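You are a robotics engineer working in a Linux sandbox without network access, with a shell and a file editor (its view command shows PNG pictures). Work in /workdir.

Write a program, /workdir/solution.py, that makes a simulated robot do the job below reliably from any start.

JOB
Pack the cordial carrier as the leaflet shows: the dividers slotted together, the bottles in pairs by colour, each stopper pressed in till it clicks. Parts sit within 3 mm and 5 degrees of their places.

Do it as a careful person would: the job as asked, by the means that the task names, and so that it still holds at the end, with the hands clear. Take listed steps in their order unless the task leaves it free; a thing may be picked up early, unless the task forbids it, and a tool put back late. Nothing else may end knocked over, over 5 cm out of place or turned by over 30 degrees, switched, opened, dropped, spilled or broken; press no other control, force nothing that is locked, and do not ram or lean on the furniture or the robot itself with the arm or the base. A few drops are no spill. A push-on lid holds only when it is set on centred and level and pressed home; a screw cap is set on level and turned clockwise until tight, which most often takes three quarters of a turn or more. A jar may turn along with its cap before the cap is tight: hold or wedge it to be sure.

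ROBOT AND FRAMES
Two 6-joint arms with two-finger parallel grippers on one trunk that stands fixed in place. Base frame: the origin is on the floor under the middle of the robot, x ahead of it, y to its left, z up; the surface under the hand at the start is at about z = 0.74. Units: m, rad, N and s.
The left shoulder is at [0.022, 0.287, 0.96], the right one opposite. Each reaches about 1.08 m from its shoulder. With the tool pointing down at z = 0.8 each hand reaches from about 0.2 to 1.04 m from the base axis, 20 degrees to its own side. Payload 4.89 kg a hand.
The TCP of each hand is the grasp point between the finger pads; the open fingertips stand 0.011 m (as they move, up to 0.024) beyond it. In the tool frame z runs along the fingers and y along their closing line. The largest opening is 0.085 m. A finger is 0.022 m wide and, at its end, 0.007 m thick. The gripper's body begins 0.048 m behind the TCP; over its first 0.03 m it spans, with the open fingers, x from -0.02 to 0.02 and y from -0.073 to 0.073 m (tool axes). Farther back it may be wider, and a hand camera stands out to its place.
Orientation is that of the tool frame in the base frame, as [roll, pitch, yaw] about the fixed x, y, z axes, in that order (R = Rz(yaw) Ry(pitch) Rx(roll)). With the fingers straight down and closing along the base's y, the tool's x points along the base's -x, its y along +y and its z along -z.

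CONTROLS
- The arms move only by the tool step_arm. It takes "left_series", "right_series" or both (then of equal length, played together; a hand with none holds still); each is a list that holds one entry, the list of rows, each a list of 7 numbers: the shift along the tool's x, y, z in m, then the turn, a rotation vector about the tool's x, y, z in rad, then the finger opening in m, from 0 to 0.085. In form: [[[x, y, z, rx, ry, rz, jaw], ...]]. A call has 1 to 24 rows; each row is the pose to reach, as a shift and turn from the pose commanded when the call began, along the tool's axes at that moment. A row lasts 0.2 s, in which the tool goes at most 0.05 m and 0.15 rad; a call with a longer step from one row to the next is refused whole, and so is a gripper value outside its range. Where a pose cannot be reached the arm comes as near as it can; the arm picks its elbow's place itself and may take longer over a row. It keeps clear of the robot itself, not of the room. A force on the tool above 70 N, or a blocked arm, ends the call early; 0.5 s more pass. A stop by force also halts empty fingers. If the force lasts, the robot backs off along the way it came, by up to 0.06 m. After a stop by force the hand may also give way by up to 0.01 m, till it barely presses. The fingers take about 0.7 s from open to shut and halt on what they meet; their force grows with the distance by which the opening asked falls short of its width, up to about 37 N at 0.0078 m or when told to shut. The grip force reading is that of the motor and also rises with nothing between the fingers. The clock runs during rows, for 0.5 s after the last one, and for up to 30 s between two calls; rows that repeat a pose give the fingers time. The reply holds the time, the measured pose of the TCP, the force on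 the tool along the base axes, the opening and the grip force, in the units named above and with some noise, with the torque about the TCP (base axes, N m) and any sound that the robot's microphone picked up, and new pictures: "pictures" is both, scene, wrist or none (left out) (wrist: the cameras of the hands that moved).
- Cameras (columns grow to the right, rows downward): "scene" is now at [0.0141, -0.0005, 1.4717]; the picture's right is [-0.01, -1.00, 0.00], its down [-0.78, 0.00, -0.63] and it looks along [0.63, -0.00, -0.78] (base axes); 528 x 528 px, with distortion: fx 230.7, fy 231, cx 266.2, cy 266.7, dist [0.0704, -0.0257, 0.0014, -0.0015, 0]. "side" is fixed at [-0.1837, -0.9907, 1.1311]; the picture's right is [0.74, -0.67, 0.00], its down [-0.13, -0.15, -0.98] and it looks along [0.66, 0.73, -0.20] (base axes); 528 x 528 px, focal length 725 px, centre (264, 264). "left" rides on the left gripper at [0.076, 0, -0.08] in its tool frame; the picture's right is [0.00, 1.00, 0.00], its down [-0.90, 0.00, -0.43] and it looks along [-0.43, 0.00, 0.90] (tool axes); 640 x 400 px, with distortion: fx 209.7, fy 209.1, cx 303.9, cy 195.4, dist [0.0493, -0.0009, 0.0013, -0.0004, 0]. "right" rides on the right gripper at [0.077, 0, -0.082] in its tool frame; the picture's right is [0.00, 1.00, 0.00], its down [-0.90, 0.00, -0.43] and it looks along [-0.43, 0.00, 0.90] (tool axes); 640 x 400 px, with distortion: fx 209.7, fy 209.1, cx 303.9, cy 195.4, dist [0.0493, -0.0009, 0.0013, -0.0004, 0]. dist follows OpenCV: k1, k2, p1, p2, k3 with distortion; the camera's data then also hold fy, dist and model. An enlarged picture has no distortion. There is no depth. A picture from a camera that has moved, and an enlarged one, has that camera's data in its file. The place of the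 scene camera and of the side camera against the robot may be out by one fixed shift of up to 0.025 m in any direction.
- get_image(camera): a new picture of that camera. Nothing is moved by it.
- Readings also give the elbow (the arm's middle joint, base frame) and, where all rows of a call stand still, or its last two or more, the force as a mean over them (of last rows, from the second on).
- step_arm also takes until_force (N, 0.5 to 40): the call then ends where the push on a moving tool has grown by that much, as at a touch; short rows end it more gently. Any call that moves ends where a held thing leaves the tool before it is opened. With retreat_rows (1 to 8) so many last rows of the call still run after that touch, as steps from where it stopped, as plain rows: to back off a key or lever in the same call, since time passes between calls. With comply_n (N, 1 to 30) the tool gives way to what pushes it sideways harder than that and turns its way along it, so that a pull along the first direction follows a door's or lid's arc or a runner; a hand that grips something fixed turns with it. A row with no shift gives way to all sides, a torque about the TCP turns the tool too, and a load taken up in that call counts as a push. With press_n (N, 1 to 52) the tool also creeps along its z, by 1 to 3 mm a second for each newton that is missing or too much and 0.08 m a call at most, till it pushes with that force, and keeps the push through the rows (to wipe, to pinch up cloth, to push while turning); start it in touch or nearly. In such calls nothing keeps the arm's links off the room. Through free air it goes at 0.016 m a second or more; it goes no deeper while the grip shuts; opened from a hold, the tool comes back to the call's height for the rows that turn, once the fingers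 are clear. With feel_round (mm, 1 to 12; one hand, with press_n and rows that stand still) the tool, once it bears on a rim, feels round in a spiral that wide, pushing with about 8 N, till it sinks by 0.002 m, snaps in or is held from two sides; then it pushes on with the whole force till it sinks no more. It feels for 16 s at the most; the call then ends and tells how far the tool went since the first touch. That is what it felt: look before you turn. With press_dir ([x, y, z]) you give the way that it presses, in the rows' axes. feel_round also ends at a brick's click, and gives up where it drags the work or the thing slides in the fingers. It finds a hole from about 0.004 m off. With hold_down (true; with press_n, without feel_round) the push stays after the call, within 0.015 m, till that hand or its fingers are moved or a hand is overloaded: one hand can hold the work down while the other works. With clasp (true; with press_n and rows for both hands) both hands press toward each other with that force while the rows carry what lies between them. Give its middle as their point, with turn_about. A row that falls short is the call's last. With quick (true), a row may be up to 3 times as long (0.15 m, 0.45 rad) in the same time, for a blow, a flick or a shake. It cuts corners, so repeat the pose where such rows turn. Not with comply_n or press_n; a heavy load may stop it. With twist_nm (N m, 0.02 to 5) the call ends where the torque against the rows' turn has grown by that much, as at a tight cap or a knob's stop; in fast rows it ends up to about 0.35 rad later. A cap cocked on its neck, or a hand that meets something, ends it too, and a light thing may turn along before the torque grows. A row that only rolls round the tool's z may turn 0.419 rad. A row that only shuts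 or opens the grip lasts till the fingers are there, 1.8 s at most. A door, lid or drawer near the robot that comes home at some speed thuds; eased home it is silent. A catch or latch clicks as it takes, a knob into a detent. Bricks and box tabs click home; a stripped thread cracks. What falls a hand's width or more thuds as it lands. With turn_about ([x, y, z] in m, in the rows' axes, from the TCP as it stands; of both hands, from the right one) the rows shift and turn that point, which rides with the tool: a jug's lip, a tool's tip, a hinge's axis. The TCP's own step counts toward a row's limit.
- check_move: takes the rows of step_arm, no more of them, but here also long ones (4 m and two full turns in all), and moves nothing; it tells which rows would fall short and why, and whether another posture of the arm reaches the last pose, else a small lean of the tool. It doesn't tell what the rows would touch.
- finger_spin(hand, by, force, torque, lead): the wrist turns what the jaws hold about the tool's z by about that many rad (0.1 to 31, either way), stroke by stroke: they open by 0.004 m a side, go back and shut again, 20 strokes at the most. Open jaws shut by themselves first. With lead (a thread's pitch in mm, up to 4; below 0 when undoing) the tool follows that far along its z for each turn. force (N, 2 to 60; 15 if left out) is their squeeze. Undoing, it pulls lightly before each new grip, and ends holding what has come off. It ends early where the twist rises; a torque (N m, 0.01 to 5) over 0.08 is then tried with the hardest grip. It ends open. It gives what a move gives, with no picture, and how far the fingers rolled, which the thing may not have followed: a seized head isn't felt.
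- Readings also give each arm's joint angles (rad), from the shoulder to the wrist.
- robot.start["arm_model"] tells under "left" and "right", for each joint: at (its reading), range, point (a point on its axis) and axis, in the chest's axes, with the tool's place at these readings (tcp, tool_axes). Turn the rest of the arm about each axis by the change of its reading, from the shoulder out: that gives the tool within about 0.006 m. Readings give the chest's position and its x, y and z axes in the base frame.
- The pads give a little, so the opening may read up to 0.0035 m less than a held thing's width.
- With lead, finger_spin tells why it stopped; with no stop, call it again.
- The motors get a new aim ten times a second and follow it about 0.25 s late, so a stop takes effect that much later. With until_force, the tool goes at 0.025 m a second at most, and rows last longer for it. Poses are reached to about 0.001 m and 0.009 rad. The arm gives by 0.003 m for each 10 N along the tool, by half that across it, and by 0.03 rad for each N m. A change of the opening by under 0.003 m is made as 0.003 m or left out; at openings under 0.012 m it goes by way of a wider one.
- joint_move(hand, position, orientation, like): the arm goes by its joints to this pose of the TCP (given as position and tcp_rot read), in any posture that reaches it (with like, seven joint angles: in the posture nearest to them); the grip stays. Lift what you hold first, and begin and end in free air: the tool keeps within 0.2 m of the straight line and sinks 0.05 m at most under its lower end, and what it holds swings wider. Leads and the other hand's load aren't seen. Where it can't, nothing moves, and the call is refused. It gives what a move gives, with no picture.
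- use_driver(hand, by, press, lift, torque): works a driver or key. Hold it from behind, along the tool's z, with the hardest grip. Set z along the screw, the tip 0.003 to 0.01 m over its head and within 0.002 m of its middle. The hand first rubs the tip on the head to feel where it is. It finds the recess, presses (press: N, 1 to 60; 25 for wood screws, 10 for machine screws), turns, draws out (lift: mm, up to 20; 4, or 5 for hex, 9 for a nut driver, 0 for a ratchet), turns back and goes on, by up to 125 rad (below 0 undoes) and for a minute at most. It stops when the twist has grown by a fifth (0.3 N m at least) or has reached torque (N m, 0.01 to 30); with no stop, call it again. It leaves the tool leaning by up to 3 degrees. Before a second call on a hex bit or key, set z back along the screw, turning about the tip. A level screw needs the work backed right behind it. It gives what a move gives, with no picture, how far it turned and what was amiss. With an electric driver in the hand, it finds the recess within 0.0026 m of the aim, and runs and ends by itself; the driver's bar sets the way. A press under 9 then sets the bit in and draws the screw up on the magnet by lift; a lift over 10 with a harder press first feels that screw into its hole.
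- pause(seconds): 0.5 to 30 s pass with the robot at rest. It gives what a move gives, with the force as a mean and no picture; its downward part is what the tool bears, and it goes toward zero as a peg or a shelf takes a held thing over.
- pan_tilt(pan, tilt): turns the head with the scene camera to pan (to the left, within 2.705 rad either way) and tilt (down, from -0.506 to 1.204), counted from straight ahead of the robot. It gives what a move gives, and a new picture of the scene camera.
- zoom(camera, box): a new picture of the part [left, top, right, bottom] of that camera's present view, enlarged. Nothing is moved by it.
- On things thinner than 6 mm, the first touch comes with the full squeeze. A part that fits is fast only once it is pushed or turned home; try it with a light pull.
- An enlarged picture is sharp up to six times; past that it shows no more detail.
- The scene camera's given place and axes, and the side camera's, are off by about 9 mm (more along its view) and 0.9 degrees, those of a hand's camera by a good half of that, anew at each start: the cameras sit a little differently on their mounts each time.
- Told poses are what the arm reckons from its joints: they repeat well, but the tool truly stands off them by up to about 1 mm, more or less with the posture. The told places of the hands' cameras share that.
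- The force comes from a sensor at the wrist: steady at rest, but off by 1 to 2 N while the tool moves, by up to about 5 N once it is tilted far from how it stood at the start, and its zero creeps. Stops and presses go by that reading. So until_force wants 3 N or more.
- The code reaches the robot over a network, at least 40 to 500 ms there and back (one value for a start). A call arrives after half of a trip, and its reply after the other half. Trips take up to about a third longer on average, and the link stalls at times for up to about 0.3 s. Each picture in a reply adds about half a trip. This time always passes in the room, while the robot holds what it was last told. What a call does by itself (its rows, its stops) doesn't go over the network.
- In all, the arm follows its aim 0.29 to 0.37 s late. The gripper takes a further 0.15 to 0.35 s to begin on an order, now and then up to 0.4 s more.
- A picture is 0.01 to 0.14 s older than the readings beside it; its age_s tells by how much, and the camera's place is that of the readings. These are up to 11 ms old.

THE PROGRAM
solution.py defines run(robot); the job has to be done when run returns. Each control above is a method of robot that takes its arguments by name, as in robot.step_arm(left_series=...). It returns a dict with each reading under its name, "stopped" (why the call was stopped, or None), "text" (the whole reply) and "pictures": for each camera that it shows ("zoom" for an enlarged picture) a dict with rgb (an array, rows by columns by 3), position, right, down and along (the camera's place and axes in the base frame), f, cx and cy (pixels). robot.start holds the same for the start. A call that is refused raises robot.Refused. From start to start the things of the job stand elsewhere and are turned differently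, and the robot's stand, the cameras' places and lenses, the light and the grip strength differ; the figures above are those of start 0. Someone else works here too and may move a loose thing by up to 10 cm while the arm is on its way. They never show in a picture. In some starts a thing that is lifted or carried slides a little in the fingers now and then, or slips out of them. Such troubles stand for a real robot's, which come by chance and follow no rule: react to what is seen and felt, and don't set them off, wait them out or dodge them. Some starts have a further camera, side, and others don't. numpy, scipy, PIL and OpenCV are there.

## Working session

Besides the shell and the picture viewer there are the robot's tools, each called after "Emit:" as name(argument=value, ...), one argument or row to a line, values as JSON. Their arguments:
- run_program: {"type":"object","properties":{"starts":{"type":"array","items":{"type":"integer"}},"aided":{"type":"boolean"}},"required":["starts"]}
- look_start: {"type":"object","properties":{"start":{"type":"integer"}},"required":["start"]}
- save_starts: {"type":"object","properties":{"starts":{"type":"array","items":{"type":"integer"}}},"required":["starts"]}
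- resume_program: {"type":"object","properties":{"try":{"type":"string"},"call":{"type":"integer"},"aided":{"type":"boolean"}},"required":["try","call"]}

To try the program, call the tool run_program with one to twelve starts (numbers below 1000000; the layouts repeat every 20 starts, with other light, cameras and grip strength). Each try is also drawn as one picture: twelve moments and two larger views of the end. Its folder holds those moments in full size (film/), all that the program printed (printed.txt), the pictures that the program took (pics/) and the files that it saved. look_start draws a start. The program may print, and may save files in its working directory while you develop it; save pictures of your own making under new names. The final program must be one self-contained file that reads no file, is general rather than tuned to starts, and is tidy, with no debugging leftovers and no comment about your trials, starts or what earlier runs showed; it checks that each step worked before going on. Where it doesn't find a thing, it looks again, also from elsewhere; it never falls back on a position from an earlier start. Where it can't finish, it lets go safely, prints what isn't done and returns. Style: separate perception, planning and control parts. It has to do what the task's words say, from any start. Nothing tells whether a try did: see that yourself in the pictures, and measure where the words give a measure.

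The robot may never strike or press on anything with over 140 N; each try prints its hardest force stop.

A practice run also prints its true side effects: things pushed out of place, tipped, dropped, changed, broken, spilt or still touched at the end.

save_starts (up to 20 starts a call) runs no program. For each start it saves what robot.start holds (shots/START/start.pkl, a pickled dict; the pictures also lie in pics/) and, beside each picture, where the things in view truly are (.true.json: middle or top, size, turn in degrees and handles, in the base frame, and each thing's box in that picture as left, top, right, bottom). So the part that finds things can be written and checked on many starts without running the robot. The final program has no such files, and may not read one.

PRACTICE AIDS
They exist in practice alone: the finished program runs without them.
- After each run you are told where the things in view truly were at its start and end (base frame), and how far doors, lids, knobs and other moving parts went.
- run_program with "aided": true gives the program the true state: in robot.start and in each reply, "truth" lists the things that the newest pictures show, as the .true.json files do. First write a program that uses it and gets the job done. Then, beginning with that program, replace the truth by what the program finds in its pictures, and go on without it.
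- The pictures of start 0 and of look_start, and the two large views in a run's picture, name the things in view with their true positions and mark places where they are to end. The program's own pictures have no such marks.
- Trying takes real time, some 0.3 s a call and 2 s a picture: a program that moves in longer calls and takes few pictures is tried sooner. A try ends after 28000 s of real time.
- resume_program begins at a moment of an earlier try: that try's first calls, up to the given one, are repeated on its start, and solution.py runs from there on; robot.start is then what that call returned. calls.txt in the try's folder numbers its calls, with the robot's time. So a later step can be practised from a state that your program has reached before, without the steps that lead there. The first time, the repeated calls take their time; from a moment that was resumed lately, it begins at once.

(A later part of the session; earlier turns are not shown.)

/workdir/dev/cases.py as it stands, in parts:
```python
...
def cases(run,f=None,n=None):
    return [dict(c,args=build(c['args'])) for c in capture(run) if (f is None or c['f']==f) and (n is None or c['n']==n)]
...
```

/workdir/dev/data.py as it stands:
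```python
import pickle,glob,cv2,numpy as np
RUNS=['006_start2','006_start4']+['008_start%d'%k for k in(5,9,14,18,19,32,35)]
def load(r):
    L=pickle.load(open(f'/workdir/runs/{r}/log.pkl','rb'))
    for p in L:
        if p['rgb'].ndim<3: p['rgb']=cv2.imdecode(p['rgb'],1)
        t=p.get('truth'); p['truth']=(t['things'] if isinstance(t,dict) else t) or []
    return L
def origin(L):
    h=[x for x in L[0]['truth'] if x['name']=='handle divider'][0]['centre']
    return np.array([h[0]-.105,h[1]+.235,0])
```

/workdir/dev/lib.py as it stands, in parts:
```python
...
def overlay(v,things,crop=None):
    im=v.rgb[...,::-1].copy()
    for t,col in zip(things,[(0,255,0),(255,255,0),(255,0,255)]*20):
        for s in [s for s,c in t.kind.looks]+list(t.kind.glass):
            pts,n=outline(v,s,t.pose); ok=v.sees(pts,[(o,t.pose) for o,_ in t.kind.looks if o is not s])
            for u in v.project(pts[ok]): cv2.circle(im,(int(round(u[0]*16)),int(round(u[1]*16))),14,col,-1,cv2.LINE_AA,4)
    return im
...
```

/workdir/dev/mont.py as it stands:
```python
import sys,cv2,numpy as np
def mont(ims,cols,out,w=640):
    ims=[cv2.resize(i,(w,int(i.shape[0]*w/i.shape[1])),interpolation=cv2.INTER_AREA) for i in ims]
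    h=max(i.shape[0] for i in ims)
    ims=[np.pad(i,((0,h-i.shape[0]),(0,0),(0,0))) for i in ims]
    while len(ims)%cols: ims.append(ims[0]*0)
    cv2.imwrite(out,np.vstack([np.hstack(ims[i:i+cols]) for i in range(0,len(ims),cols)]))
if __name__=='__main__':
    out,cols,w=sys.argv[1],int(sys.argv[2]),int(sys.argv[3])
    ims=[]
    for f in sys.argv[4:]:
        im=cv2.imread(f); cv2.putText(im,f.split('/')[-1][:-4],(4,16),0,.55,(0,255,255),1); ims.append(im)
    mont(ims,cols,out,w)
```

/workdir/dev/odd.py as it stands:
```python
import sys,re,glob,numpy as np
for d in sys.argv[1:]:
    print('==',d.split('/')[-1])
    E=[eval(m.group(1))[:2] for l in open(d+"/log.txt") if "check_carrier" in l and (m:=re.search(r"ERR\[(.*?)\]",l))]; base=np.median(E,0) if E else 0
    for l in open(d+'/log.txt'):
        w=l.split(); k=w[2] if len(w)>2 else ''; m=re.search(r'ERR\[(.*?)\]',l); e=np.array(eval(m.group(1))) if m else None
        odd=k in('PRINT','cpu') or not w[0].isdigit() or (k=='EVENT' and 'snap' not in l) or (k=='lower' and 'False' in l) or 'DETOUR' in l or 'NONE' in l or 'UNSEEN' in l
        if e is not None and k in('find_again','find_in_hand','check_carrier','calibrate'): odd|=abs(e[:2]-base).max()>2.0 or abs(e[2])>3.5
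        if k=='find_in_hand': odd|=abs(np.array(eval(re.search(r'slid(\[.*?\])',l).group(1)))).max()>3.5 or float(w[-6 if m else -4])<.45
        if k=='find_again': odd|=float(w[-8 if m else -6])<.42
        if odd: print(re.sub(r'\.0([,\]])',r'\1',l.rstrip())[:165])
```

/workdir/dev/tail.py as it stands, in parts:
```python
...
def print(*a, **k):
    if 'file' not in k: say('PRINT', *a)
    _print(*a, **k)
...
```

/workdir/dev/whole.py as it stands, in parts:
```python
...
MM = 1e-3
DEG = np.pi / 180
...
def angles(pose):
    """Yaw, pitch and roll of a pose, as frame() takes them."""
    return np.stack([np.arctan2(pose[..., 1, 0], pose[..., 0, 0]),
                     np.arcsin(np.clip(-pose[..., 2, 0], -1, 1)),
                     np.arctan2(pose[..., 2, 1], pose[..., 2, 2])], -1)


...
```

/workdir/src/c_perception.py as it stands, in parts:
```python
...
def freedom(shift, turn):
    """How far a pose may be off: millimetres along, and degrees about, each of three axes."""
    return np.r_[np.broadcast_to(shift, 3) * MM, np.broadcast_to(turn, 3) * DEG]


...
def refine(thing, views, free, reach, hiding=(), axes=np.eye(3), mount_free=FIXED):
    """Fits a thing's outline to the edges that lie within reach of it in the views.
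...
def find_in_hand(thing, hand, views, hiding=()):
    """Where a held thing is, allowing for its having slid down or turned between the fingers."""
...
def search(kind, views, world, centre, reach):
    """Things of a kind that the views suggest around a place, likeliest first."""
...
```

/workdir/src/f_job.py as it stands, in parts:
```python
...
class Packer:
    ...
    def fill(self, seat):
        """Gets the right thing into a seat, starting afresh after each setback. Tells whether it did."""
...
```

Emit:
run_program(
  starts=[22,25,24,38,39,52,21,23,28,33,29,34],
  aided=true,
)

```text
start 22: the program ran to its end; ended at 1370 s after 804 calls; force stops 0; side effects: none; picture: runs/015_start22/film.png
truly, at the start (base frame, m): short divider middle [0.69, -0.2, 0.782], turned 0.0 degrees; short divider middle [0.69, -0.26, 0.782], turned 0.0 degrees; handle divider middle [0.825, -0.28, 0.818], turned -90.0 degrees; elderflower gift bottle middle [0.671, 0.318, 0.81], turned -69.0 degrees; elderflower gift bottle middle [0.645, 0.134, 0.81], turned -99.0 degrees; rosehip gift bottle middle [0.66, 0.205, 0.81], turned -90.0 degrees; rosehip gift bottle middle [0.735, 0.215, 0.81], turned -47.0 degrees; sloe gift bottle middle [0.77, 0.29, 0.81], turned -90.0 degrees; sloe gift bottle middle [0.77, 0.12, 0.81], turned -90.0 degrees; cork stopper middle [0.563, -0.427, 0.754], turned -65.0 degrees; cork stopper middle [0.641, -0.305, 0.765], turned 149.0 degrees; cork stopper middle [0.696, -0.493, 0.754], turned 124.0 degrees; cork stopper middle [0.69, -0.341, 0.769], turned -90.0 degrees; cork stopper middle [0.797, -0.396, 0.763], turned 88.0 degrees; cork stopper middle [0.748, -0.341, 0.769], turned -90.0 degrees; bottle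 carrier middle [0.72, -0.045, 0.786], turned -90.0 degrees
truly, at the end (base frame, m): short divider middle [0.721, -0.016, 0.79], turned 0.0 degrees; short divider middle [0.721, -0.072, 0.79], turned 0.0 degrees; handle divider middle [0.721, -0.043, 0.826], turned -90.0 degrees; elderflower gift bottle middle [0.693, 0.012, 0.818], turned -101.0 degrees; elderflower gift bottle middle [0.751, 0.013, 0.818], turned -100.0 degrees; rosehip gift bottle middle [0.749, -0.044, 0.818], turned -106.0 degrees; rosehip gift bottle middle [0.694, -0.044, 0.818], turned -62.0 degrees; sloe gift bottle middle [0.692, -0.101, 0.818], turned -122.0 degrees; sloe gift bottle middle [0.749, -0.099, 0.818], turned -103.0 degrees; cork stopper middle [0.692, -0.101, 0.877], turned -9.0 degrees; cork stopper middle [0.751, 0.013, 0.877], turned -135.0 degrees; cork stopper middle [0.694, -0.044, 0.877], turned -139.0 degrees; cork stopper middle [0.749, -0.099, 0.877], turned -80.0 degrees; cork stopper middle [0.693, 0.012, 0.877], turned -162.0 degrees; cork stopper middle [0.749, -0.044, 0.877], turned -62.0 degrees
stopper of the far yellow bottle: the stopper is no longer where it was
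The carrier is packed.

start 25: the program ran to its end; ended at 1215 s after 603 calls; force stops 0; side effects: none; picture: runs/015_start25/film.png
truly, at the start (base frame, m): short divider middle [0.69, -0.15, 0.782], turned 0.0 degrees; short divider middle [0.69, -0.21, 0.782], turned 0.0 degrees; handle divider middle [0.825, -0.23, 0.818], turned -90.0 degrees; elderflower gift bottle middle [0.66, 0.34, 0.81], turned -90.0 degrees; elderflower gift bottle middle [0.637, 0.166, 0.81], turned -113.0 degrees; rosehip gift bottle middle [0.66, 0.255, 0.81], turned -90.0 degrees; rosehip gift bottle middle [0.806, 0.238, 0.81], turned 38.0 degrees; sloe gift bottle middle [0.8, 0.343, 0.81], turned -90.0 degrees; sloe gift bottle middle [0.77, 0.17, 0.81], turned -90.0 degrees; cork stopper middle [0.56, -0.38, 0.754], turned 48.0 degrees; cork stopper middle [0.577, -0.296, 0.751], turned -112.0 degrees; cork stopper middle [0.694, -0.38, 0.765], turned 50.0 degrees; cork stopper middle [0.69, -0.291, 0.769], turned -90.0 degrees; cork stopper middle [0.702, -0.448, 0.751], turned 36.0 degrees; cork stopper middle [0.744, -0.244, 0.763], turned 4.0 degrees; bottle carrier middle [0.72, 0.005, 0.786], turned -90.0 degrees
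truly, at the end (base frame, m): short divider middle [0.72, 0.031, 0.79], turned 0.0 degrees; short divider middle [0.72, -0.025, 0.79], turned 0.0 degrees; handle divider middle [0.72, 0.003, 0.826], turned -90.0 degrees; elderflower gift bottle middle [0.693, 0.059, 0.818], turned -120.0 degrees; elderflower gift bottle middle [0.748, 0.06, 0.818], turned -113.0 degrees; rosehip gift bottle middle [0.747, 0.004, 0.818], turned -110.0 degrees; rosehip gift bottle middle [0.693, 0.002, 0.818], turned 23.0 degrees; sloe gift bottle middle [0.748, -0.053, 0.818], turned -118.0 degrees; sloe gift bottle middle [0.693, -0.053, 0.818], turned -105.0 degrees; cork stopper middle [0.748, 0.06, 0.877], turned 81.0 degrees; cork stopper middle [0.693, -0.053, 0.877], turned 0.0 degrees; cork stopper middle [0.747, 0.004, 0.877], turned 129.0 degrees; cork stopper middle [0.748, -0.053, 0.877], turned -77.0 degrees; cork stopper middle [0.693, 0.059, 0.877], turned -63.0 degrees; cork stopper middle [0.693, 0.002, 0.877], turned -68.0 degrees
The carrier is packed.

start 24: the program ran to its end; ended at 1088 s after 624 calls; force stops 0; side effects: none; picture: runs/015_start24/film.png
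truly, at the start (base frame, m): short divider middle [0.59, -0.25, 0.782], turned 0.0 degrees; short divider middle [0.59, -0.31, 0.782], turned 0.0 degrees; handle divider middle [0.725, -0.33, 0.818], turned -90.0 degrees; elderflower gift bottle middle [0.578, 0.297, 0.81], turned -58.0 degrees; elderflower gift bottle middle [0.56, 0.07, 0.81], turned -90.0 degrees; rosehip gift bottle middle [0.56, 0.155, 0.81], turned -90.0 degrees; rosehip gift bottle middle [0.654, 0.198, 0.81], turned 30.0 degrees; sloe gift bottle middle [0.666, 0.38, 0.763], turned -179.0 degrees; sloe gift bottle middle [0.683, 0.105, 0.81], turned -45.0 degrees; cork stopper middle [0.455, -0.447, 0.754], turned -180.0 degrees; cork stopper middle [0.498, -0.347, 0.765], turned -101.0 degrees; cork stopper middle [0.583, -0.491, 0.765], turned 165.0 degrees; cork stopper middle [0.627, -0.349, 0.765], turned 65.0 degrees; cork stopper middle [0.642, -0.504, 0.754], turned 26.0 degrees; cork stopper middle [0.686, -0.392, 0.765], turned -139.0 degrees; bottle carrier middle [0.62, -0.095, 0.786], turned -90.0 degrees
truly, at the end (base frame, m): short divider middle [0.622, -0.067, 0.79], turned 0.0 degrees; short divider middle [0.622, -0.123, 0.79], turned 0.0 degrees; handle divider middle [0.622, -0.094, 0.826], turned -90.0 degrees; elderflower gift bottle middle [0.648, -0.039, 0.818], turned -87.0 degrees; elderflower gift bottle middle [0.594, -0.039, 0.818], turned -104.0 degrees; rosehip gift bottle middle [0.65, -0.095, 0.818], turned -112.0 degrees; rosehip gift bottle middle [0.592, -0.094, 0.818], turned 16.0 degrees; sloe gift bottle middle [0.593, -0.151, 0.818], turned 21.0 degrees; sloe gift bottle middle [0.65, -0.151, 0.818], turned -57.0 degrees; cork stopper middle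 [0.65, -0.095, 0.877], turned -135.0 degrees; cork stopper middle [0.648, -0.039, 0.877], turned -71.0 degrees; cork stopper middle [0.594, -0.039, 0.877], turned -135.0 degrees; cork stopper middle [0.593, -0.151, 0.877], turned 127.0 degrees; cork stopper middle [0.592, -0.094, 0.877], turned 70.0 degrees; cork stopper middle [0.65, -0.151, 0.877], turned -124.0 degrees
The carrier is packed.

start 38: the program ran to its end; ended at 1021 s after 636 calls; force stops 0; side effects: none; picture: runs/015_start38/film.png
truly, at the start (base frame, m): short divider middle [0.59, -0.05, 0.782], turned 0.0 degrees; short divider middle [0.59, -0.11, 0.782], turned 0.0 degrees; handle divider middle [0.725, -0.13, 0.818], turned -90.0 degrees; elderflower gift bottle middle [0.541, 0.571, 0.763], turned 0.0 degrees; elderflower gift bottle middle [0.539, 0.268, 0.81], turned 127.0 degrees; rosehip gift bottle middle [0.56, 0.355, 0.81], turned -90.0 degrees; rosehip gift bottle middle [0.7, 0.342, 0.81], turned 9.0 degrees; sloe gift bottle middle [0.64, 0.436, 0.81], turned -120.0 degrees; sloe gift bottle middle [0.698, 0.272, 0.81], turned -118.0 degrees; cork stopper middle [0.472, -0.305, 0.754], turned -108.0 degrees; cork stopper middle [0.475, -0.168, 0.751], turned 74.0 degrees; cork stopper middle [0.59, -0.249, 0.769], turned -90.0 degrees; cork stopper middle [0.59, -0.191, 0.769], turned -90.0 degrees; cork stopper middle [0.658, -0.304, 0.754], turned -68.0 degrees; cork stopper middle [0.657, -0.144, 0.763], turned -7.0 degrees; bottle carrier middle [0.62, 0.105, 0.786], turned -90.0 degrees
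truly, at the end (base frame, m): short divider middle [0.62, 0.132, 0.79], turned 0.0 degrees; short divider middle [0.62, 0.076, 0.79], turned 0.0 degrees; handle divider middle [0.62, 0.104, 0.826], turned -90.0 degrees; elderflower gift bottle middle [0.592, 0.159, 0.818], turned -98.0 degrees; elderflower gift bottle middle [0.649, 0.161, 0.818], turned 127.0 degrees; rosehip gift bottle middle [0.592, 0.104, 0.818], turned -120.0 degrees; rosehip gift bottle middle [0.648, 0.105, 0.818], turned -7.0 degrees; sloe gift bottle middle [0.65, 0.047, 0.818], turned -161.0 degrees; sloe gift bottle middle [0.592, 0.047, 0.818], turned -132.0 degrees; cork stopper middle [0.649, 0.161, 0.877], turned -76.0 degrees; cork stopper middle [0.592, 0.047, 0.877], turned -63.0 degrees; cork stopper middle [0.65, 0.047, 0.877], turned -76.0 degrees; cork stopper middle [0.592, 0.159, 0.877], turned -60.0 degrees; cork stopper middle [0.648, 0.105, 0.877], turned -38.0 degrees; cork stopper middle [0.592, 0.104, 0.877], turned -137.0 degrees
The carrier is packed.

start 39: the program ran to its end; ended at 1125 s after 667 calls; force stops 0; side effects: none; picture: runs/015_start39/film.png
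truly, at the start (base frame, m): short divider middle [0.79, -0.15, 0.782], turned 0.0 degrees; short divider middle [0.79, -0.21, 0.782], turned 0.0 degrees; handle divider middle [0.925, -0.23, 0.818], turned -90.0 degrees; elderflower gift bottle middle [0.775, 0.473, 0.763], turned -179.0 degrees; elderflower gift bottle middle [0.744, 0.192, 0.81], turned -4.0 degrees; rosehip gift bottle middle [0.76, 0.255, 0.81], turned -90.0 degrees; rosehip gift bottle middle [0.87, 0.255, 0.81], turned -90.0 degrees; sloe gift bottle middle [0.87, 0.34, 0.81], turned -90.0 degrees; sloe gift bottle middle [0.87, 0.17, 0.81], turned -90.0 degrees; cork stopper middle [0.699, -0.324, 0.765], turned 158.0 degrees; cork stopper middle [0.669, -0.249, 0.754], turned -30.0 degrees; cork stopper middle [0.799, -0.39, 0.765], turned 95.0 degrees; cork stopper middle [0.79, -0.291, 0.769], turned -90.0 degrees; cork stopper middle [0.848, -0.349, 0.769], turned -90.0 degrees; cork stopper middle [0.848, -0.291, 0.769], turned -90.0 degrees; bottle carrier middle [0.82, 0.005, 0.786], turned -90.0 degrees
truly, at the end (base frame, m): short divider middle [0.821, 0.032, 0.79], turned 0.0 degrees; short divider middle [0.82, -0.024, 0.79], turned 0.0 degrees; handle divider middle [0.82, 0.004, 0.826], turned -90.0 degrees; elderflower gift bottle middle [0.792, 0.061, 0.818], turned 125.0 degrees; elderflower gift bottle middle [0.849, 0.061, 0.818], turned -5.0 degrees; rosehip gift bottle middle [0.848, 0.004, 0.818], turned -105.0 degrees; rosehip gift bottle middle [0.792, 0.006, 0.818], turned -104.0 degrees; sloe gift bottle middle [0.792, -0.053, 0.818], turned -117.0 degrees; sloe gift bottle middle [0.849, -0.051, 0.818], turned -105.0 degrees; cork stopper middle [0.848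, 0.004, 0.877], turned 159.0 degrees; cork stopper middle [0.849, 0.061, 0.877], turned -2.0 degrees; cork stopper middle [0.849, -0.051, 0.877], turned 176.0 degrees; cork stopper middle [0.792, 0.061, 0.877], turned -65.0 degrees; cork stopper middle [0.792, 0.006, 0.877], turned -74.0 degrees; cork stopper middle [0.792, -0.053, 0.877], turned -76.0 degrees
right short divider: the short divider slipped out of the fingers
right short divider: the right hand was stopped: stopped in row 3 (right hand): the held thing left the tool; the commanded pose is now the measured one
The carrier is packed.

start 52: the program ran to its end; ended at 1108 s after 604 calls; force stops 0; side effects: none; picture: runs/015_start52/film.png
truly, at the start (base frame, m): short divider middle [0.74, -0.2, 0.782], turned 0.0 degrees; short divider middle [0.74, -0.26, 0.782], turned 0.0 degrees; handle divider middle [0.875, -0.28, 0.818], turned -90.0 degrees; elderflower gift bottle middle [0.685, 0.321, 0.81], turned 58.0 degrees; elderflower gift bottle middle [0.69, 0.124, 0.81], turned 8.0 degrees; rosehip gift bottle middle [0.697, 0.22, 0.81], turned -60.0 degrees; rosehip gift bottle middle [0.788, 0.213, 0.81], turned 166.0 degrees; sloe gift bottle middle [0.821, 0.427, 0.763], turned 1.0 degrees; sloe gift bottle middle [0.8, 0.098, 0.81], turned 139.0 degrees; cork stopper middle [0.709, -0.443, 0.765], turned 28.0 degrees; cork stopper middle [0.619, -0.383, 0.754], turned -143.0 degrees; cork stopper middle [0.74, -0.399, 0.769], turned -90.0 degrees; cork stopper middle [0.74, -0.341, 0.769], turned -90.0 degrees; cork stopper middle [0.827, -0.454, 0.754], turned 111.0 degrees; cork stopper middle [0.829, -0.338, 0.765], turned 3.0 degrees
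truly, at the end (base frame, m): short divider middle [0.769, -0.017, 0.79], turned 0.0 degrees; short divider middle [0.769, -0.074, 0.79], turned 0.0 degrees; handle divider middle [0.769, -0.045, 0.826], turned -90.0 degrees; elderflower gift bottle middle [0.797, 0.012, 0.818], turned 42.0 degrees; elderflower gift bottle middle [0.742, 0.011, 0.818], turned -5.0 degrees; rosehip gift bottle middle [0.798, -0.045, 0.818], turned -75.0 degrees; rosehip gift bottle middle [0.742, -0.045, 0.818], turned 153.0 degrees; sloe gift bottle middle [0.742, -0.101, 0.818], turned -128.0 degrees; sloe gift bottle middle [0.797, -0.101, 0.818], turned 125.0 degrees; cork stopper middle [0.798, -0.045, 0.877], turned 102.0 degrees; cork stopper middle [0.797, 0.012, 0.877], turned -126.0 degrees; cork stopper middle [0.742, -0.045, 0.877], turned -57.0 degrees; cork stopper middle [0.741, -0.101, 0.877], turned -73.0 degrees; cork stopper middle [0.742, 0.011, 0.877], turned 142.0 degrees; cork stopper middle [0.797, -0.101, 0.877], turned 20.0 degrees
The carrier is packed.

start 21: the program ran to its end; ended at 1071 s after 644 calls; force stops 0; side effects: none; picture: runs/015_start21/film.png
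truly, at the start (base frame, m): short divider middle [0.79, -0.2, 0.782], turned 0.0 degrees; short divider middle [0.79, -0.26, 0.782], turned 0.0 degrees; handle divider middle [0.925, -0.28, 0.818], turned -90.0 degrees; elderflower gift bottle middle [0.741, 0.351, 0.81], turned 94.0 degrees; elderflower gift bottle middle [0.76, 0.12, 0.81], turned -90.0 degrees; rosehip gift bottle middle [0.765, 0.188, 0.81], turned 162.0 degrees; rosehip gift bottle middle [0.892, 0.196, 0.81], turned -24.0 degrees; sloe gift bottle middle [0.85, 0.348, 0.81], turned -167.0 degrees; sloe gift bottle middle [0.87, 0.12, 0.81], turned -90.0 degrees; cork stopper middle [0.646, -0.417, 0.754], turned -41.0 degrees; cork stopper middle [0.676, -0.344, 0.754], turned 141.0 degrees; cork stopper middle [0.79, -0.399, 0.769], turned -90.0 degrees; cork stopper middle [0.79, -0.341, 0.769], turned -90.0 degrees; cork stopper middle [0.826, -0.438, 0.765], turned -174.0 degrees; cork stopper middle [0.898, -0.358, 0.763], turned -89.0 degrees; bottle carrier middle [0.82, -0.045, 0.786], turned -90.0 degrees
truly, at the end (base frame, m): short divider middle [0.819, -0.019, 0.79], turned 0.0 degrees; short divider middle [0.819, -0.075, 0.79], turned 0.0 degrees; handle divider middle [0.819, -0.048, 0.826], turned -90.0 degrees; elderflower gift bottle middle [0.79, 0.01, 0.818], turned 64.0 degrees; elderflower gift bottle middle [0.848, 0.009, 0.818], turned -93.0 degrees; rosehip gift bottle middle [0.791, -0.047, 0.818], turned 144.0 degrees; rosehip gift bottle middle [0.847, -0.046, 0.818], turned -38.0 degrees; sloe gift bottle middle [0.848, -0.103, 0.818], turned 163.0 degrees; sloe gift bottle middle [0.789, -0.104, 0.818], turned -106.0 degrees; cork stopper middle [0.848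, 0.009, 0.877], turned -17.0 degrees; cork stopper middle [0.847, -0.046, 0.877], turned 141.0 degrees; cork stopper middle [0.79, 0.01, 0.877], turned -64.0 degrees; cork stopper middle [0.791, -0.047, 0.877], turned -79.0 degrees; cork stopper middle [0.848, -0.103, 0.877], turned -95.0 degrees; cork stopper middle [0.789, -0.104, 0.877], turned 179.0 degrees
far yellow bottle: the yellow bottle slipped out of the fingers
The carrier is packed.

start 23: the program ran to its end; ended at 1076 s after 582 calls; force stops 0; side effects: none; picture: runs/015_start23/film.png
truly, at the start (base frame, m): short divider middle [0.59, -0.1, 0.782], turned 0.0 degrees; short divider middle [0.59, -0.16, 0.782], turned 0.0 degrees; handle divider middle [0.725, -0.18, 0.818], turned -90.0 degrees; elderflower gift bottle middle [0.559, 0.438, 0.81], turned 22.0 degrees; elderflower gift bottle middle [0.553, 0.239, 0.81], turned -78.0 degrees; rosehip gift bottle middle [0.544, 0.321, 0.81], turned -179.0 degrees; rosehip gift bottle middle [0.654, 0.306, 0.81], turned 22.0 degrees; sloe gift bottle middle [0.67, 0.39, 0.81], turned -90.0 degrees; sloe gift bottle middle [0.67, 0.22, 0.81], turned -90.0 degrees; cork stopper middle [0.532, -0.328, 0.765], turned 18.0 degrees; cork stopper middle [0.45, -0.228, 0.754], turned 3.0 degrees; cork stopper middle [0.614, -0.388, 0.752], turned -55.0 degrees; cork stopper middle [0.58, -0.204, 0.765], turned 124.0 degrees; cork stopper middle [0.654, -0.335, 0.765], turned -5.0 degrees; cork stopper middle [0.66, -0.196, 0.765], turned 12.0 degrees; bottle carrier middle [0.62, 0.055, 0.786], turned -90.0 degrees
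truly, at the end (base frame, m): short divider middle [0.62, 0.085, 0.79], turned 1.0 degrees; short divider middle [0.621, 0.029, 0.79], turned 1.0 degrees; handle divider middle [0.621, 0.056, 0.826], turned -89.0 degrees; elderflower gift bottle middle [0.591, 0.112, 0.818], turned -11.0 degrees; elderflower gift bottle middle [0.648, 0.114, 0.818], turned -90.0 degrees; rosehip gift bottle middle [0.648, 0.057, 0.818], turned 159.0 degrees; rosehip gift bottle middle [0.592, 0.056, 0.818], turned -10.0 degrees; sloe gift bottle middle [0.648, 0.002, 0.818], turned -119.0 degrees; sloe gift bottle middle [0.593, 0.0, 0.818], turned -104.0 degrees; cork stopper middle [0.592, 0.056, 0.877], turned 110.0 degrees; cork stopper middle [0.648, 0.114, 0.877], turned 20.0 degrees; cork stopper middle [0.593, 0.0, 0.877], turned 79.0 degrees; cork stopper middle [0.591, 0.112, 0.877], turned -176.0 degrees; cork stopper middle [0.648, 0.002, 0.877], turned 70.0 degrees; cork stopper middle [0.648, 0.057, 0.877], turned -18.0 degrees
The carrier is packed.

start 28: the program ran to its end; ended at 969 s after 566 calls; force stops 0; side effects: none; picture: runs/015_start28/film.png
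truly, at the start (base frame, m): short divider middle [0.59, -0.05, 0.782], turned 0.0 degrees; short divider middle [0.59, -0.11, 0.782], turned 0.0 degrees; handle divider middle [0.725, -0.13, 0.818], turned -90.0 degrees; elderflower gift bottle middle [0.572, 0.433, 0.81], turned 163.0 degrees; elderflower gift bottle middle [0.543, 0.293, 0.81], turned -6.0 degrees; rosehip gift bottle middle [0.56, 0.355, 0.81], turned -90.0 degrees; rosehip gift bottle middle [0.683, 0.37, 0.81], turned 2.0 degrees; sloe gift bottle middle [0.652, 0.473, 0.81], turned 75.0 degrees; sloe gift bottle middle [0.695, 0.261, 0.81], turned 151.0 degrees; cork stopper middle [0.473, -0.242, 0.754], turned 76.0 degrees; cork stopper middle [0.541, -0.143, 0.763], turned -180.0 degrees; cork stopper middle [0.59, -0.249, 0.769], turned -90.0 degrees; cork stopper middle [0.597, -0.147, 0.765], turned 83.0 degrees; cork stopper middle [0.653, -0.28, 0.765], turned -15.0 degrees; cork stopper middle [0.648, -0.191, 0.769], turned -90.0 degrees; bottle carrier middle [0.62, 0.105, 0.786], turned -90.0 degrees
truly, at the end (base frame, m): short divider middle [0.621, 0.133, 0.79], turned 0.0 degrees; short divider middle [0.621, 0.076, 0.79], turned 0.0 degrees; handle divider middle [0.62, 0.105, 0.826], turned -90.0 degrees; elderflower gift bottle middle [0.648, 0.161, 0.818], turned 133.0 degrees; elderflower gift bottle middle [0.594, 0.161, 0.818], turned -21.0 degrees; rosehip gift bottle middle [0.648, 0.106, 0.818], turned -107.0 degrees; rosehip gift bottle middle [0.592, 0.104, 0.818], turned -28.0 degrees; sloe gift bottle middle [0.592, 0.049, 0.818], turned 44.0 degrees; sloe gift bottle middle [0.649, 0.049, 0.818], turned 142.0 degrees; cork stopper middle [0.648, 0.161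, 0.877], turned 124.0 degrees; cork stopper middle [0.592, 0.049, 0.877], turned 114.0 degrees; cork stopper middle [0.594, 0.161, 0.877], turned -58.0 degrees; cork stopper middle [0.648, 0.106, 0.877], turned 24.0 degrees; cork stopper middle [0.649, 0.049, 0.877], turned 50.0 degrees; cork stopper middle [0.592, 0.104, 0.877], turned -62.0 degrees
The carrier is packed.

start 33: the program ran to its end; ended at 1125 s after 612 calls; force stops 0; side effects: none; picture: runs/015_start33/film.png
truly, at the start (base frame, m): short divider middle [0.64, -0.15, 0.782], turned 0.0 degrees; short divider middle [0.64, -0.21, 0.782], turned 0.0 degrees; handle divider middle [0.775, -0.23, 0.818], turned -90.0 degrees; elderflower gift bottle middle [0.585, 0.372, 0.81], turned 67.0 degrees; elderflower gift bottle middle [0.594, 0.168, 0.81], turned 132.0 degrees; rosehip gift bottle middle [0.6, 0.273, 0.81], turned 89.0 degrees; rosehip gift bottle middle [0.692, 0.235, 0.81], turned 18.0 degrees; sloe gift bottle middle [0.748, 0.354, 0.81], turned 119.0 degrees; sloe gift bottle middle [0.688, 0.134, 0.81], turned 11.0 degrees; cork stopper middle [0.522, -0.317, 0.754], turned -4.0 degrees; cork stopper middle [0.52, -0.269, 0.752], turned 87.0 degrees; cork stopper middle [0.64, -0.349, 0.769], turned -90.0 degrees; cork stopper middle [0.64, -0.291, 0.769], turned -90.0 degrees; cork stopper middle [0.709, -0.39, 0.765], turned -150.0 degrees; cork stopper middle [0.698, -0.291, 0.769], turned -90.0 degrees; bottle carrier middle [0.67, 0.005, 0.786], turned -90.0 degrees
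truly, at the end (base frame, m): short divider middle [0.669, 0.034, 0.79], turned 0.0 degrees; short divider middle [0.669, -0.022, 0.79], turned 0.0 degrees; handle divider middle [0.67, 0.006, 0.826], turned -90.0 degrees; elderflower gift bottle middle [0.641, 0.062, 0.818], turned 40.0 degrees; elderflower gift bottle middle [0.698, 0.062, 0.818], turned 133.0 degrees; rosehip gift bottle middle [0.697, 0.004, 0.818], turned 70.0 degrees; rosehip gift bottle middle [0.642, 0.006, 0.818], turned 6.0 degrees; sloe gift bottle middle [0.642, -0.051, 0.818], turned 90.0 degrees; sloe gift bottle middle [0.699, -0.05, 0.818], turned -7.0 degrees; cork stopper middle [0.698, 0.062, 0.877], turned 11.0 degrees; cork stopper middle [0.642, -0.051, 0.877], turned -45.0 degrees; cork stopper middle [0.642, 0.006, 0.877], turned -59.0 degrees; cork stopper middle [0.641, 0.062, 0.877], turned -60.0 degrees; cork stopper middle [0.697, 0.004, 0.877], turned -102.0 degrees; cork stopper middle [0.699, -0.05, 0.877], turned -76.0 degrees
The carrier is packed.

start 29: the program ran to its end; ended at 1234 s after 630 calls; force stops 0; side effects: none; picture: runs/015_start29/film.png
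truly, at the start (base frame, m): short divider middle [0.74, -0.1, 0.782], turned 0.0 degrees; short divider middle [0.74, -0.16, 0.782], turned 0.0 degrees; handle divider middle [0.875, -0.18, 0.818], turned -90.0 degrees; elderflower gift bottle middle [0.694, 0.391, 0.81], turned -130.0 degrees; elderflower gift bottle middle [0.71, 0.22, 0.81], turned -90.0 degrees; rosehip gift bottle middle [0.71, 0.305, 0.81], turned -90.0 degrees; rosehip gift bottle middle [0.86, 0.293, 0.81], turned 73.0 degrees; sloe gift bottle middle [0.79, 0.407, 0.81], turned -93.0 degrees; sloe gift bottle middle [0.834, 0.202, 0.81], turned -62.0 degrees; cork stopper middle [0.63, -0.288, 0.755], turned 77.0 degrees; cork stopper middle [0.629, -0.232, 0.754], turned -139.0 degrees; cork stopper middle [0.74, -0.299, 0.769], turned -90.0 degrees; cork stopper middle [0.74, -0.241, 0.769], turned -90.0 degrees; cork stopper middle [0.844, -0.334, 0.765], turned 121.0 degrees; cork stopper middle [0.798, -0.241, 0.769], turned -90.0 degrees; bottle carrier middle [0.77, 0.055, 0.786], turned -90.0 degrees
truly, at the end (base frame, m): short divider middle [0.768, 0.083, 0.79], turned 0.0 degrees; short divider middle [0.769, 0.027, 0.79], turned 1.0 degrees; handle divider middle [0.769, 0.055, 0.826], turned -90.0 degrees; elderflower gift bottle middle [0.74, 0.111, 0.818], turned -157.0 degrees; elderflower gift bottle middle [0.797, 0.112, 0.818], turned -90.0 degrees; rosehip gift bottle middle [0.74, 0.055, 0.818], turned -103.0 degrees; rosehip gift bottle middle [0.798, 0.056, 0.818], turned 59.0 degrees; sloe gift bottle middle [0.798, -0.001, 0.818], turned -127.0 degrees; sloe gift bottle middle [0.741, -0.003, 0.818], turned -78.0 degrees; cork stopper middle [0.741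, -0.003, 0.877], turned 20.0 degrees; cork stopper middle [0.798, 0.056, 0.877], turned -123.0 degrees; cork stopper middle [0.74, 0.111, 0.877], turned -57.0 degrees; cork stopper middle [0.74, 0.055, 0.877], turned -77.0 degrees; cork stopper middle [0.797, 0.112, 0.877], turned 150.0 degrees; cork stopper middle [0.798, -0.001, 0.877], turned -75.0 degrees
stopper of the near purple bottle: the stopper is no longer where it was
The carrier is packed.

start 34: the program ran to its end; ended at 1063 s after 561 calls; force stops 0; side effects: none; picture: runs/015_start34/film.png
truly, at the start (base frame, m): short divider middle [0.79, -0.15, 0.782], turned 0.0 degrees; short divider middle [0.79, -0.21, 0.782], turned 0.0 degrees; handle divider middle [0.925, -0.23, 0.818], turned -90.0 degrees; elderflower gift bottle middle [0.76, 0.34, 0.81], turned -90.0 degrees; elderflower gift bottle middle [0.76, 0.17, 0.81], turned -90.0 degrees; rosehip gift bottle middle [0.76, 0.255, 0.81], turned -90.0 degrees; rosehip gift bottle middle [0.87, 0.255, 0.81], turned -90.0 degrees; sloe gift bottle middle [0.888, 0.323, 0.81], turned -135.0 degrees; sloe gift bottle middle [0.87, 0.17, 0.81], turned -90.0 degrees; cork stopper middle [0.671, -0.398, 0.754], turned 97.0 degrees; cork stopper middle [0.67, -0.293, 0.754], turned -124.0 degrees; cork stopper middle [0.805, -0.441, 0.752], turned -173.0 degrees; cork stopper middle [0.79, -0.291, 0.769], turned -90.0 degrees; cork stopper middle [0.868, -0.421, 0.751], turned 27.0 degrees; cork stopper middle [0.848, -0.291, 0.769], turned -90.0 degrees; bottle carrier middle [0.82, 0.005, 0.786], turned -90.0 degrees
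truly, at the end (base frame, m): short divider middle [0.821, 0.033, 0.79], turned 0.0 degrees; short divider middle [0.821, -0.023, 0.79], turned 0.0 degrees; handle divider middle [0.821, 0.005, 0.826], turned -90.0 degrees; elderflower gift bottle middle [0.849, 0.061, 0.818], turned -102.0 degrees; elderflower gift bottle middle [0.794, 0.062, 0.818], turned -103.0 degrees; rosehip gift bottle middle [0.849, 0.005, 0.818], turned -105.0 degrees; rosehip gift bottle middle [0.794, 0.006, 0.818], turned -106.0 degrees; sloe gift bottle middle [0.793, -0.052, 0.818], turned -165.0 degrees; sloe gift bottle middle [0.849, -0.05, 0.818], turned -105.0 degrees; cork stopper middle [0.849, 0.005, 0.877], turned 98.0 degrees; cork stopper middle [0.849, 0.061, 0.877], turned -93.0 degrees; cork stopper middle [0.793, -0.052, 0.877], turned 146.0 degrees; cork stopper middle [0.794, 0.062, 0.877], turned -60.0 degrees; cork stopper middle [0.794, 0.006, 0.877], turned 163.0 degrees; cork stopper middle [0.849, -0.05, 0.877], turned -76.0 degrees
The carrier is packed.
```

```bash
cd /workdir && python dev/odd.py runs/015_* | grep -v "cpu\|is packed" | cut -c1-150
```

```text
== 015_start21
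162 239 lower False [0.3,-0.6,55.6]
219 338 EVENT [] stopped in row 3 (left hand): the held thing left the tool; the commanded pose is now the measured one
220 339 PRINT far yellow bottle: the yellow bottle slipped out of the fingersTraceback (most recent call last):
  File "/workdir/dev/odd.py", line 9, in <module>
    if k=='find_in_hand': odd|=abs(np.array(eval(re.search(r'slid(\[.*?\])',l).group(1)))).max()>3.5 or float(w[-6 if m else -4])<.45
                                                                                                        ~~~~~^^^^^^^^^^^^^^^^^^^^
ValueError: could not convert string to float: '[855.7,-105.5,908.9]'
```

```bash
cd /workdir && cat > dev/odd.py <<'E'
import sys,re,numpy as np
for d in sys.argv[1:]:
    print('==',d.split('/')[-1]); L=open(d+'/log.txt').read().splitlines()
    E=[eval(m.group(1))[:2] for l in L if 'check_carrier' in l and (m:=re.search(r'ERR(\[.*?\])',l))]; base=np.median(E,0) if E else 0
    for l in L:
        w=l.split(); k=w[2] if len(w)>2 else ''; m=re.search(r'ERR(\[.*?\])',l); e=np.array(eval(m.group(1))) if m else None
        s=re.search(r' (\d\.\d\d) \[',l); s=float(s.group(1)) if s else 1
        odd=(k=='PRINT' and 'is packed' not in l) or not w[0].isdigit() or (k=='EVENT' and 'snap' not in l) or (k=='lower' and 'False' in l) or 'NONE' in l or 'UNSEEN' in l
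        if e is not None and k in('find_again','find_in_hand','check_carrier','calibrate'): odd|=abs(e[:2]-base).max()>2.6 or abs(e[2])>4
        if k=='find_in_hand':
            a,b=map(eval,re.search(r'slid(\[.*?\])(\[.*?\])',l).groups()); odd|=max(map(abs,a))>3.8 or max(map(abs,b))>4 or s<.45
        if k=='find_again': odd|=s<.42
        if odd: print(re.sub(r'\.0([,\]])',r'\1',l.rstrip()).replace('; the commanded pose is now the measured one','')[:140])
E
python dev/odd.py runs/015_*
```

```text
== 015_start21
162 239 lower False [0.3,-0.6,55.6]
219 338 EVENT [] stopped in row 3 (left hand): the held thing left the tool
220 339 PRINT far yellow bottle: the yellow bottle slipped out of the fingers
== 015_start22
370 605 find_again stoppe 0.04 [644.3,-300.2,765.9] t0 ERR[-58.7,-17.2,0.9] T0 moved[3.9,3.5,0] fill 0.00
370 605 PRINT stopper of the far yellow bottle: the stopper is no longer where it was
545 926 find_in_hand stoppe 0.39 [769.6,158.8,792.8] t179 ERR[-0.4,1.8,-0.2] T179 slid[0.5,-0.1,-0.3][0,-0.6,0]
549 931 find_in_hand stoppe 0.42 [769.6,160,794] t180 ERR[-0.4,2,0] T179 slid[-0,0.2,0.1][0,-0.3,-0]
759 1299 check_carrier UNSEEN carrie 0.82 [720.4,-41.4,787.1] t0 ERR[-0.6,2.6,1.1] T0[0.1]
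766 1308 lower False [0.3,-0.1,12.8]
774 1319 lower False [-0,0.5,13.4]
780 1327 lower False [0,0.3,12.6]
== 015_start23
554 1022 lower False [-0.4,-0.3,12.6]
559 1031 lower False [-0,0.2,13.2]
== 015_start24
== 015_start25
== 015_start28
545 929 lower False [-0.2,-0.8,12.8]
== 015_start29
579 1125 find_again stoppe 0.01 [717.5,259.7,763.7] t90 ERR[27.5,69.7,-0.3] T90 moved[-4.7,-1.5,-0] fill 0.00
579 1125 PRINT stopper of the near purple bottle: the stopper is no longer where it was
== 015_start33
131 206 find_in_hand short  0.86 [668.7,34.8,919.3] t1 ERR[-0.3,0.8,1.3] T0 slid[1.1,0.3,-7][-0.2,-0.8,0.1]
588 1077 check_carrier UNSEEN carrie 0.85 [668.8,7.5,787] t0 ERR[-1.2,0.5,1] T0[0.1]
== 015_start34
== 015_start38
610 975 find_in_hand stoppe 0.57 [591.3,44.7,948.1] t5 ERR[0.3,-2.3,-1.9] T0 slid[1.6,0.9,0.6][-0.1,-5,-0]
619 987 lower False [-0,0.5,11.9]
621 989 find_in_hand stoppe 0.73 [591.3,45.9,919.8] t4 ERR[0.3,-2.1,-0.2] T4 slid[-0.4,-0.1,1][-0.2,4.1,-0.1]
== 015_start39
127 189 find_in_hand short  0.81 [819,31.9,908.4] t0 ERR[-0,-0.1,0.4] T0 slid[-5.3,-0,-16.4][0.3,0.3,-0.3]
133 199 lower False [0.4,-0,54.7]
159 244 PRINT right short divider: the short divider slipped out of the fingers
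160 245 EVENT [] stopped in row 3 (right hand): the held thing left the tool
161 247 PRINT right short divider: the right hand was stopped: stopped in row 3 (right hand): the held thing left the tool
293 468 find_in_hand yellow 0.52 [733.5,343.1,844.4] t16 ERR[-17.5,-12.9,7.4] T1 slid[7.4,-0,2.2][-0.1,-15.8,0.1]
298 475 find_in_hand yellow 0.54 [734.4,343.4,838.3] t2 ERR[-14.6,-10.6,14.3] T15 slid[0.1,0.1,0.7][-0,2.2,0]
== 015_start52
```

```bash
cd /workdir && python dev/calls.py 015_start39 155 161 | cut -c1-125; awk '$1>=280 && $1<=325' runs/015_start39/log.txt | cut -c1-150; cd dev; export OMP_NUM_THREADS=1; cat > q.py <<'E'
from lib import *
from cases import *
ims=[]
for c in cases('015_start39','find_in_hand'):
  if c['n'] in(293,298):
    t,H,V,hid=c['args']; r=find_in_hand(t,H,V,hid); r0=refine(t,V,freedom((0.7, 0.7, 1.5), (0.5, 1.5, 0.7)),2*MM,hid,H[:3,:3]); print(angles(H)/DEG,r.score,r0.score,[fill(x,[v]) for x in(t,r) for v in V])
    for v in V: im=overlay(v,[t,r]); ims.append(im if im.shape[1]>im.shape[0] else cv2.copyMakeBorder(im,0,0,0,316,0))
mont(ims,2,'/workdir/pics/a.png',700)
E
timeout 300 python q.py
```

```text
155 r 2  aim [ 0.79  -0.21   0.817] [ 0.1 -0.2 -0.2] err [ 0.4 -0.2  0.2] 0.1 w20 F [-0. -0.  1.]   ["right joints allow a tu
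156 r 2  aim [ 0.791 -0.21   0.817] [ 0.1  0.2 -0.2] err [ 0.   0.  -0.2] 0.0 w20 F [-0.  0.  1.]   ["right joints allow a tu
157 r 2  aim [ 0.791 -0.21   0.817] [ 0.1  0.2 -0.2] err [ 0.   0.1 -0.1] 0.0 w6 F [-0.  0.  1.]   ["right joints allow a tur
158 r 4  aim [ 0.791 -0.21   0.837] [ 0.1  0.2 -0.2] err [-0.1  0.1  0.3] 0.0 w0 F [-0.  0.  1.]   ["right joints allow a tur
159 r 8  aim [ 0.791 -0.21   1.035] [ 0.1  0.2 -0.2] err [  -0.1    0.3 -133.2] 0.1 w0 F [-0.  0.  0.]  stopped in row 3  ["r
160 pause {'seconds': 1}
161 r 6  aim [ 0.79  -0.21   1.035] [ 0.1  0.2 -0.2] err [0.1 0.2 0.9] 0.0 w0 F [-0.  0.  0.]   ["right joints allow a turn a
282 447 find_again yellow 0.61 [776.1,472.3,763.5] t91 ERR[1.1,-0.7,0.5] T90 moved[0.2,1.0,-0.3] fill 0.82 
293 468 find_in_hand yellow 0.52 [733.5,343.1,844.4] t16 ERR[-17.5,-12.9,7.4] T1 slid[7.4,-0.0,2.2][-0.1,-15.8,0.1] 
298 475 find_in_hand yellow 0.54 [734.4,343.4,838.3] t2 ERR[-14.6,-10.6,14.3] T15 slid[0.1,0.1,0.7][-0.0,2.2,0.0] 
312 495 examine yellow 0.54 [736.5,345.5,810.0] t0 ERR[0.5,-1.5,0.0] T0
312 495 plan_step near yellow bottle left [14.0,-0.0,0.0]>[-15.0,-0.0,0.0] cost 0.1 
316 501 find_again yellow 0.73 [736.5,345.5,810.1] t0 ERR[0.5,-1.5,0.1] T0 moved[-0.1,-0.0,0.1] fill 0.85 
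324 516 check_carrier carrie 0.94 [820.2,2.9,786.3] t0 ERR[0.2,-1.1,0.3] T0[0.1] 
[ 30.52 -45.09  -0.21] 0.5189847341179357 0.18201331509882757 [np.float32(0.53240585), np.float32(7.3583727e-16), np.float32(0.37882912), np.float32(-8.896061e-16)]
[ 30.11 -29.22  -0.09] 0.5393270909954558 0.5192567821436715 [np.float32(0.8238266), np.float32(-1.0964306e-15), np.float32(0.8202439), np.float32(-5.7605165e-16)]
```

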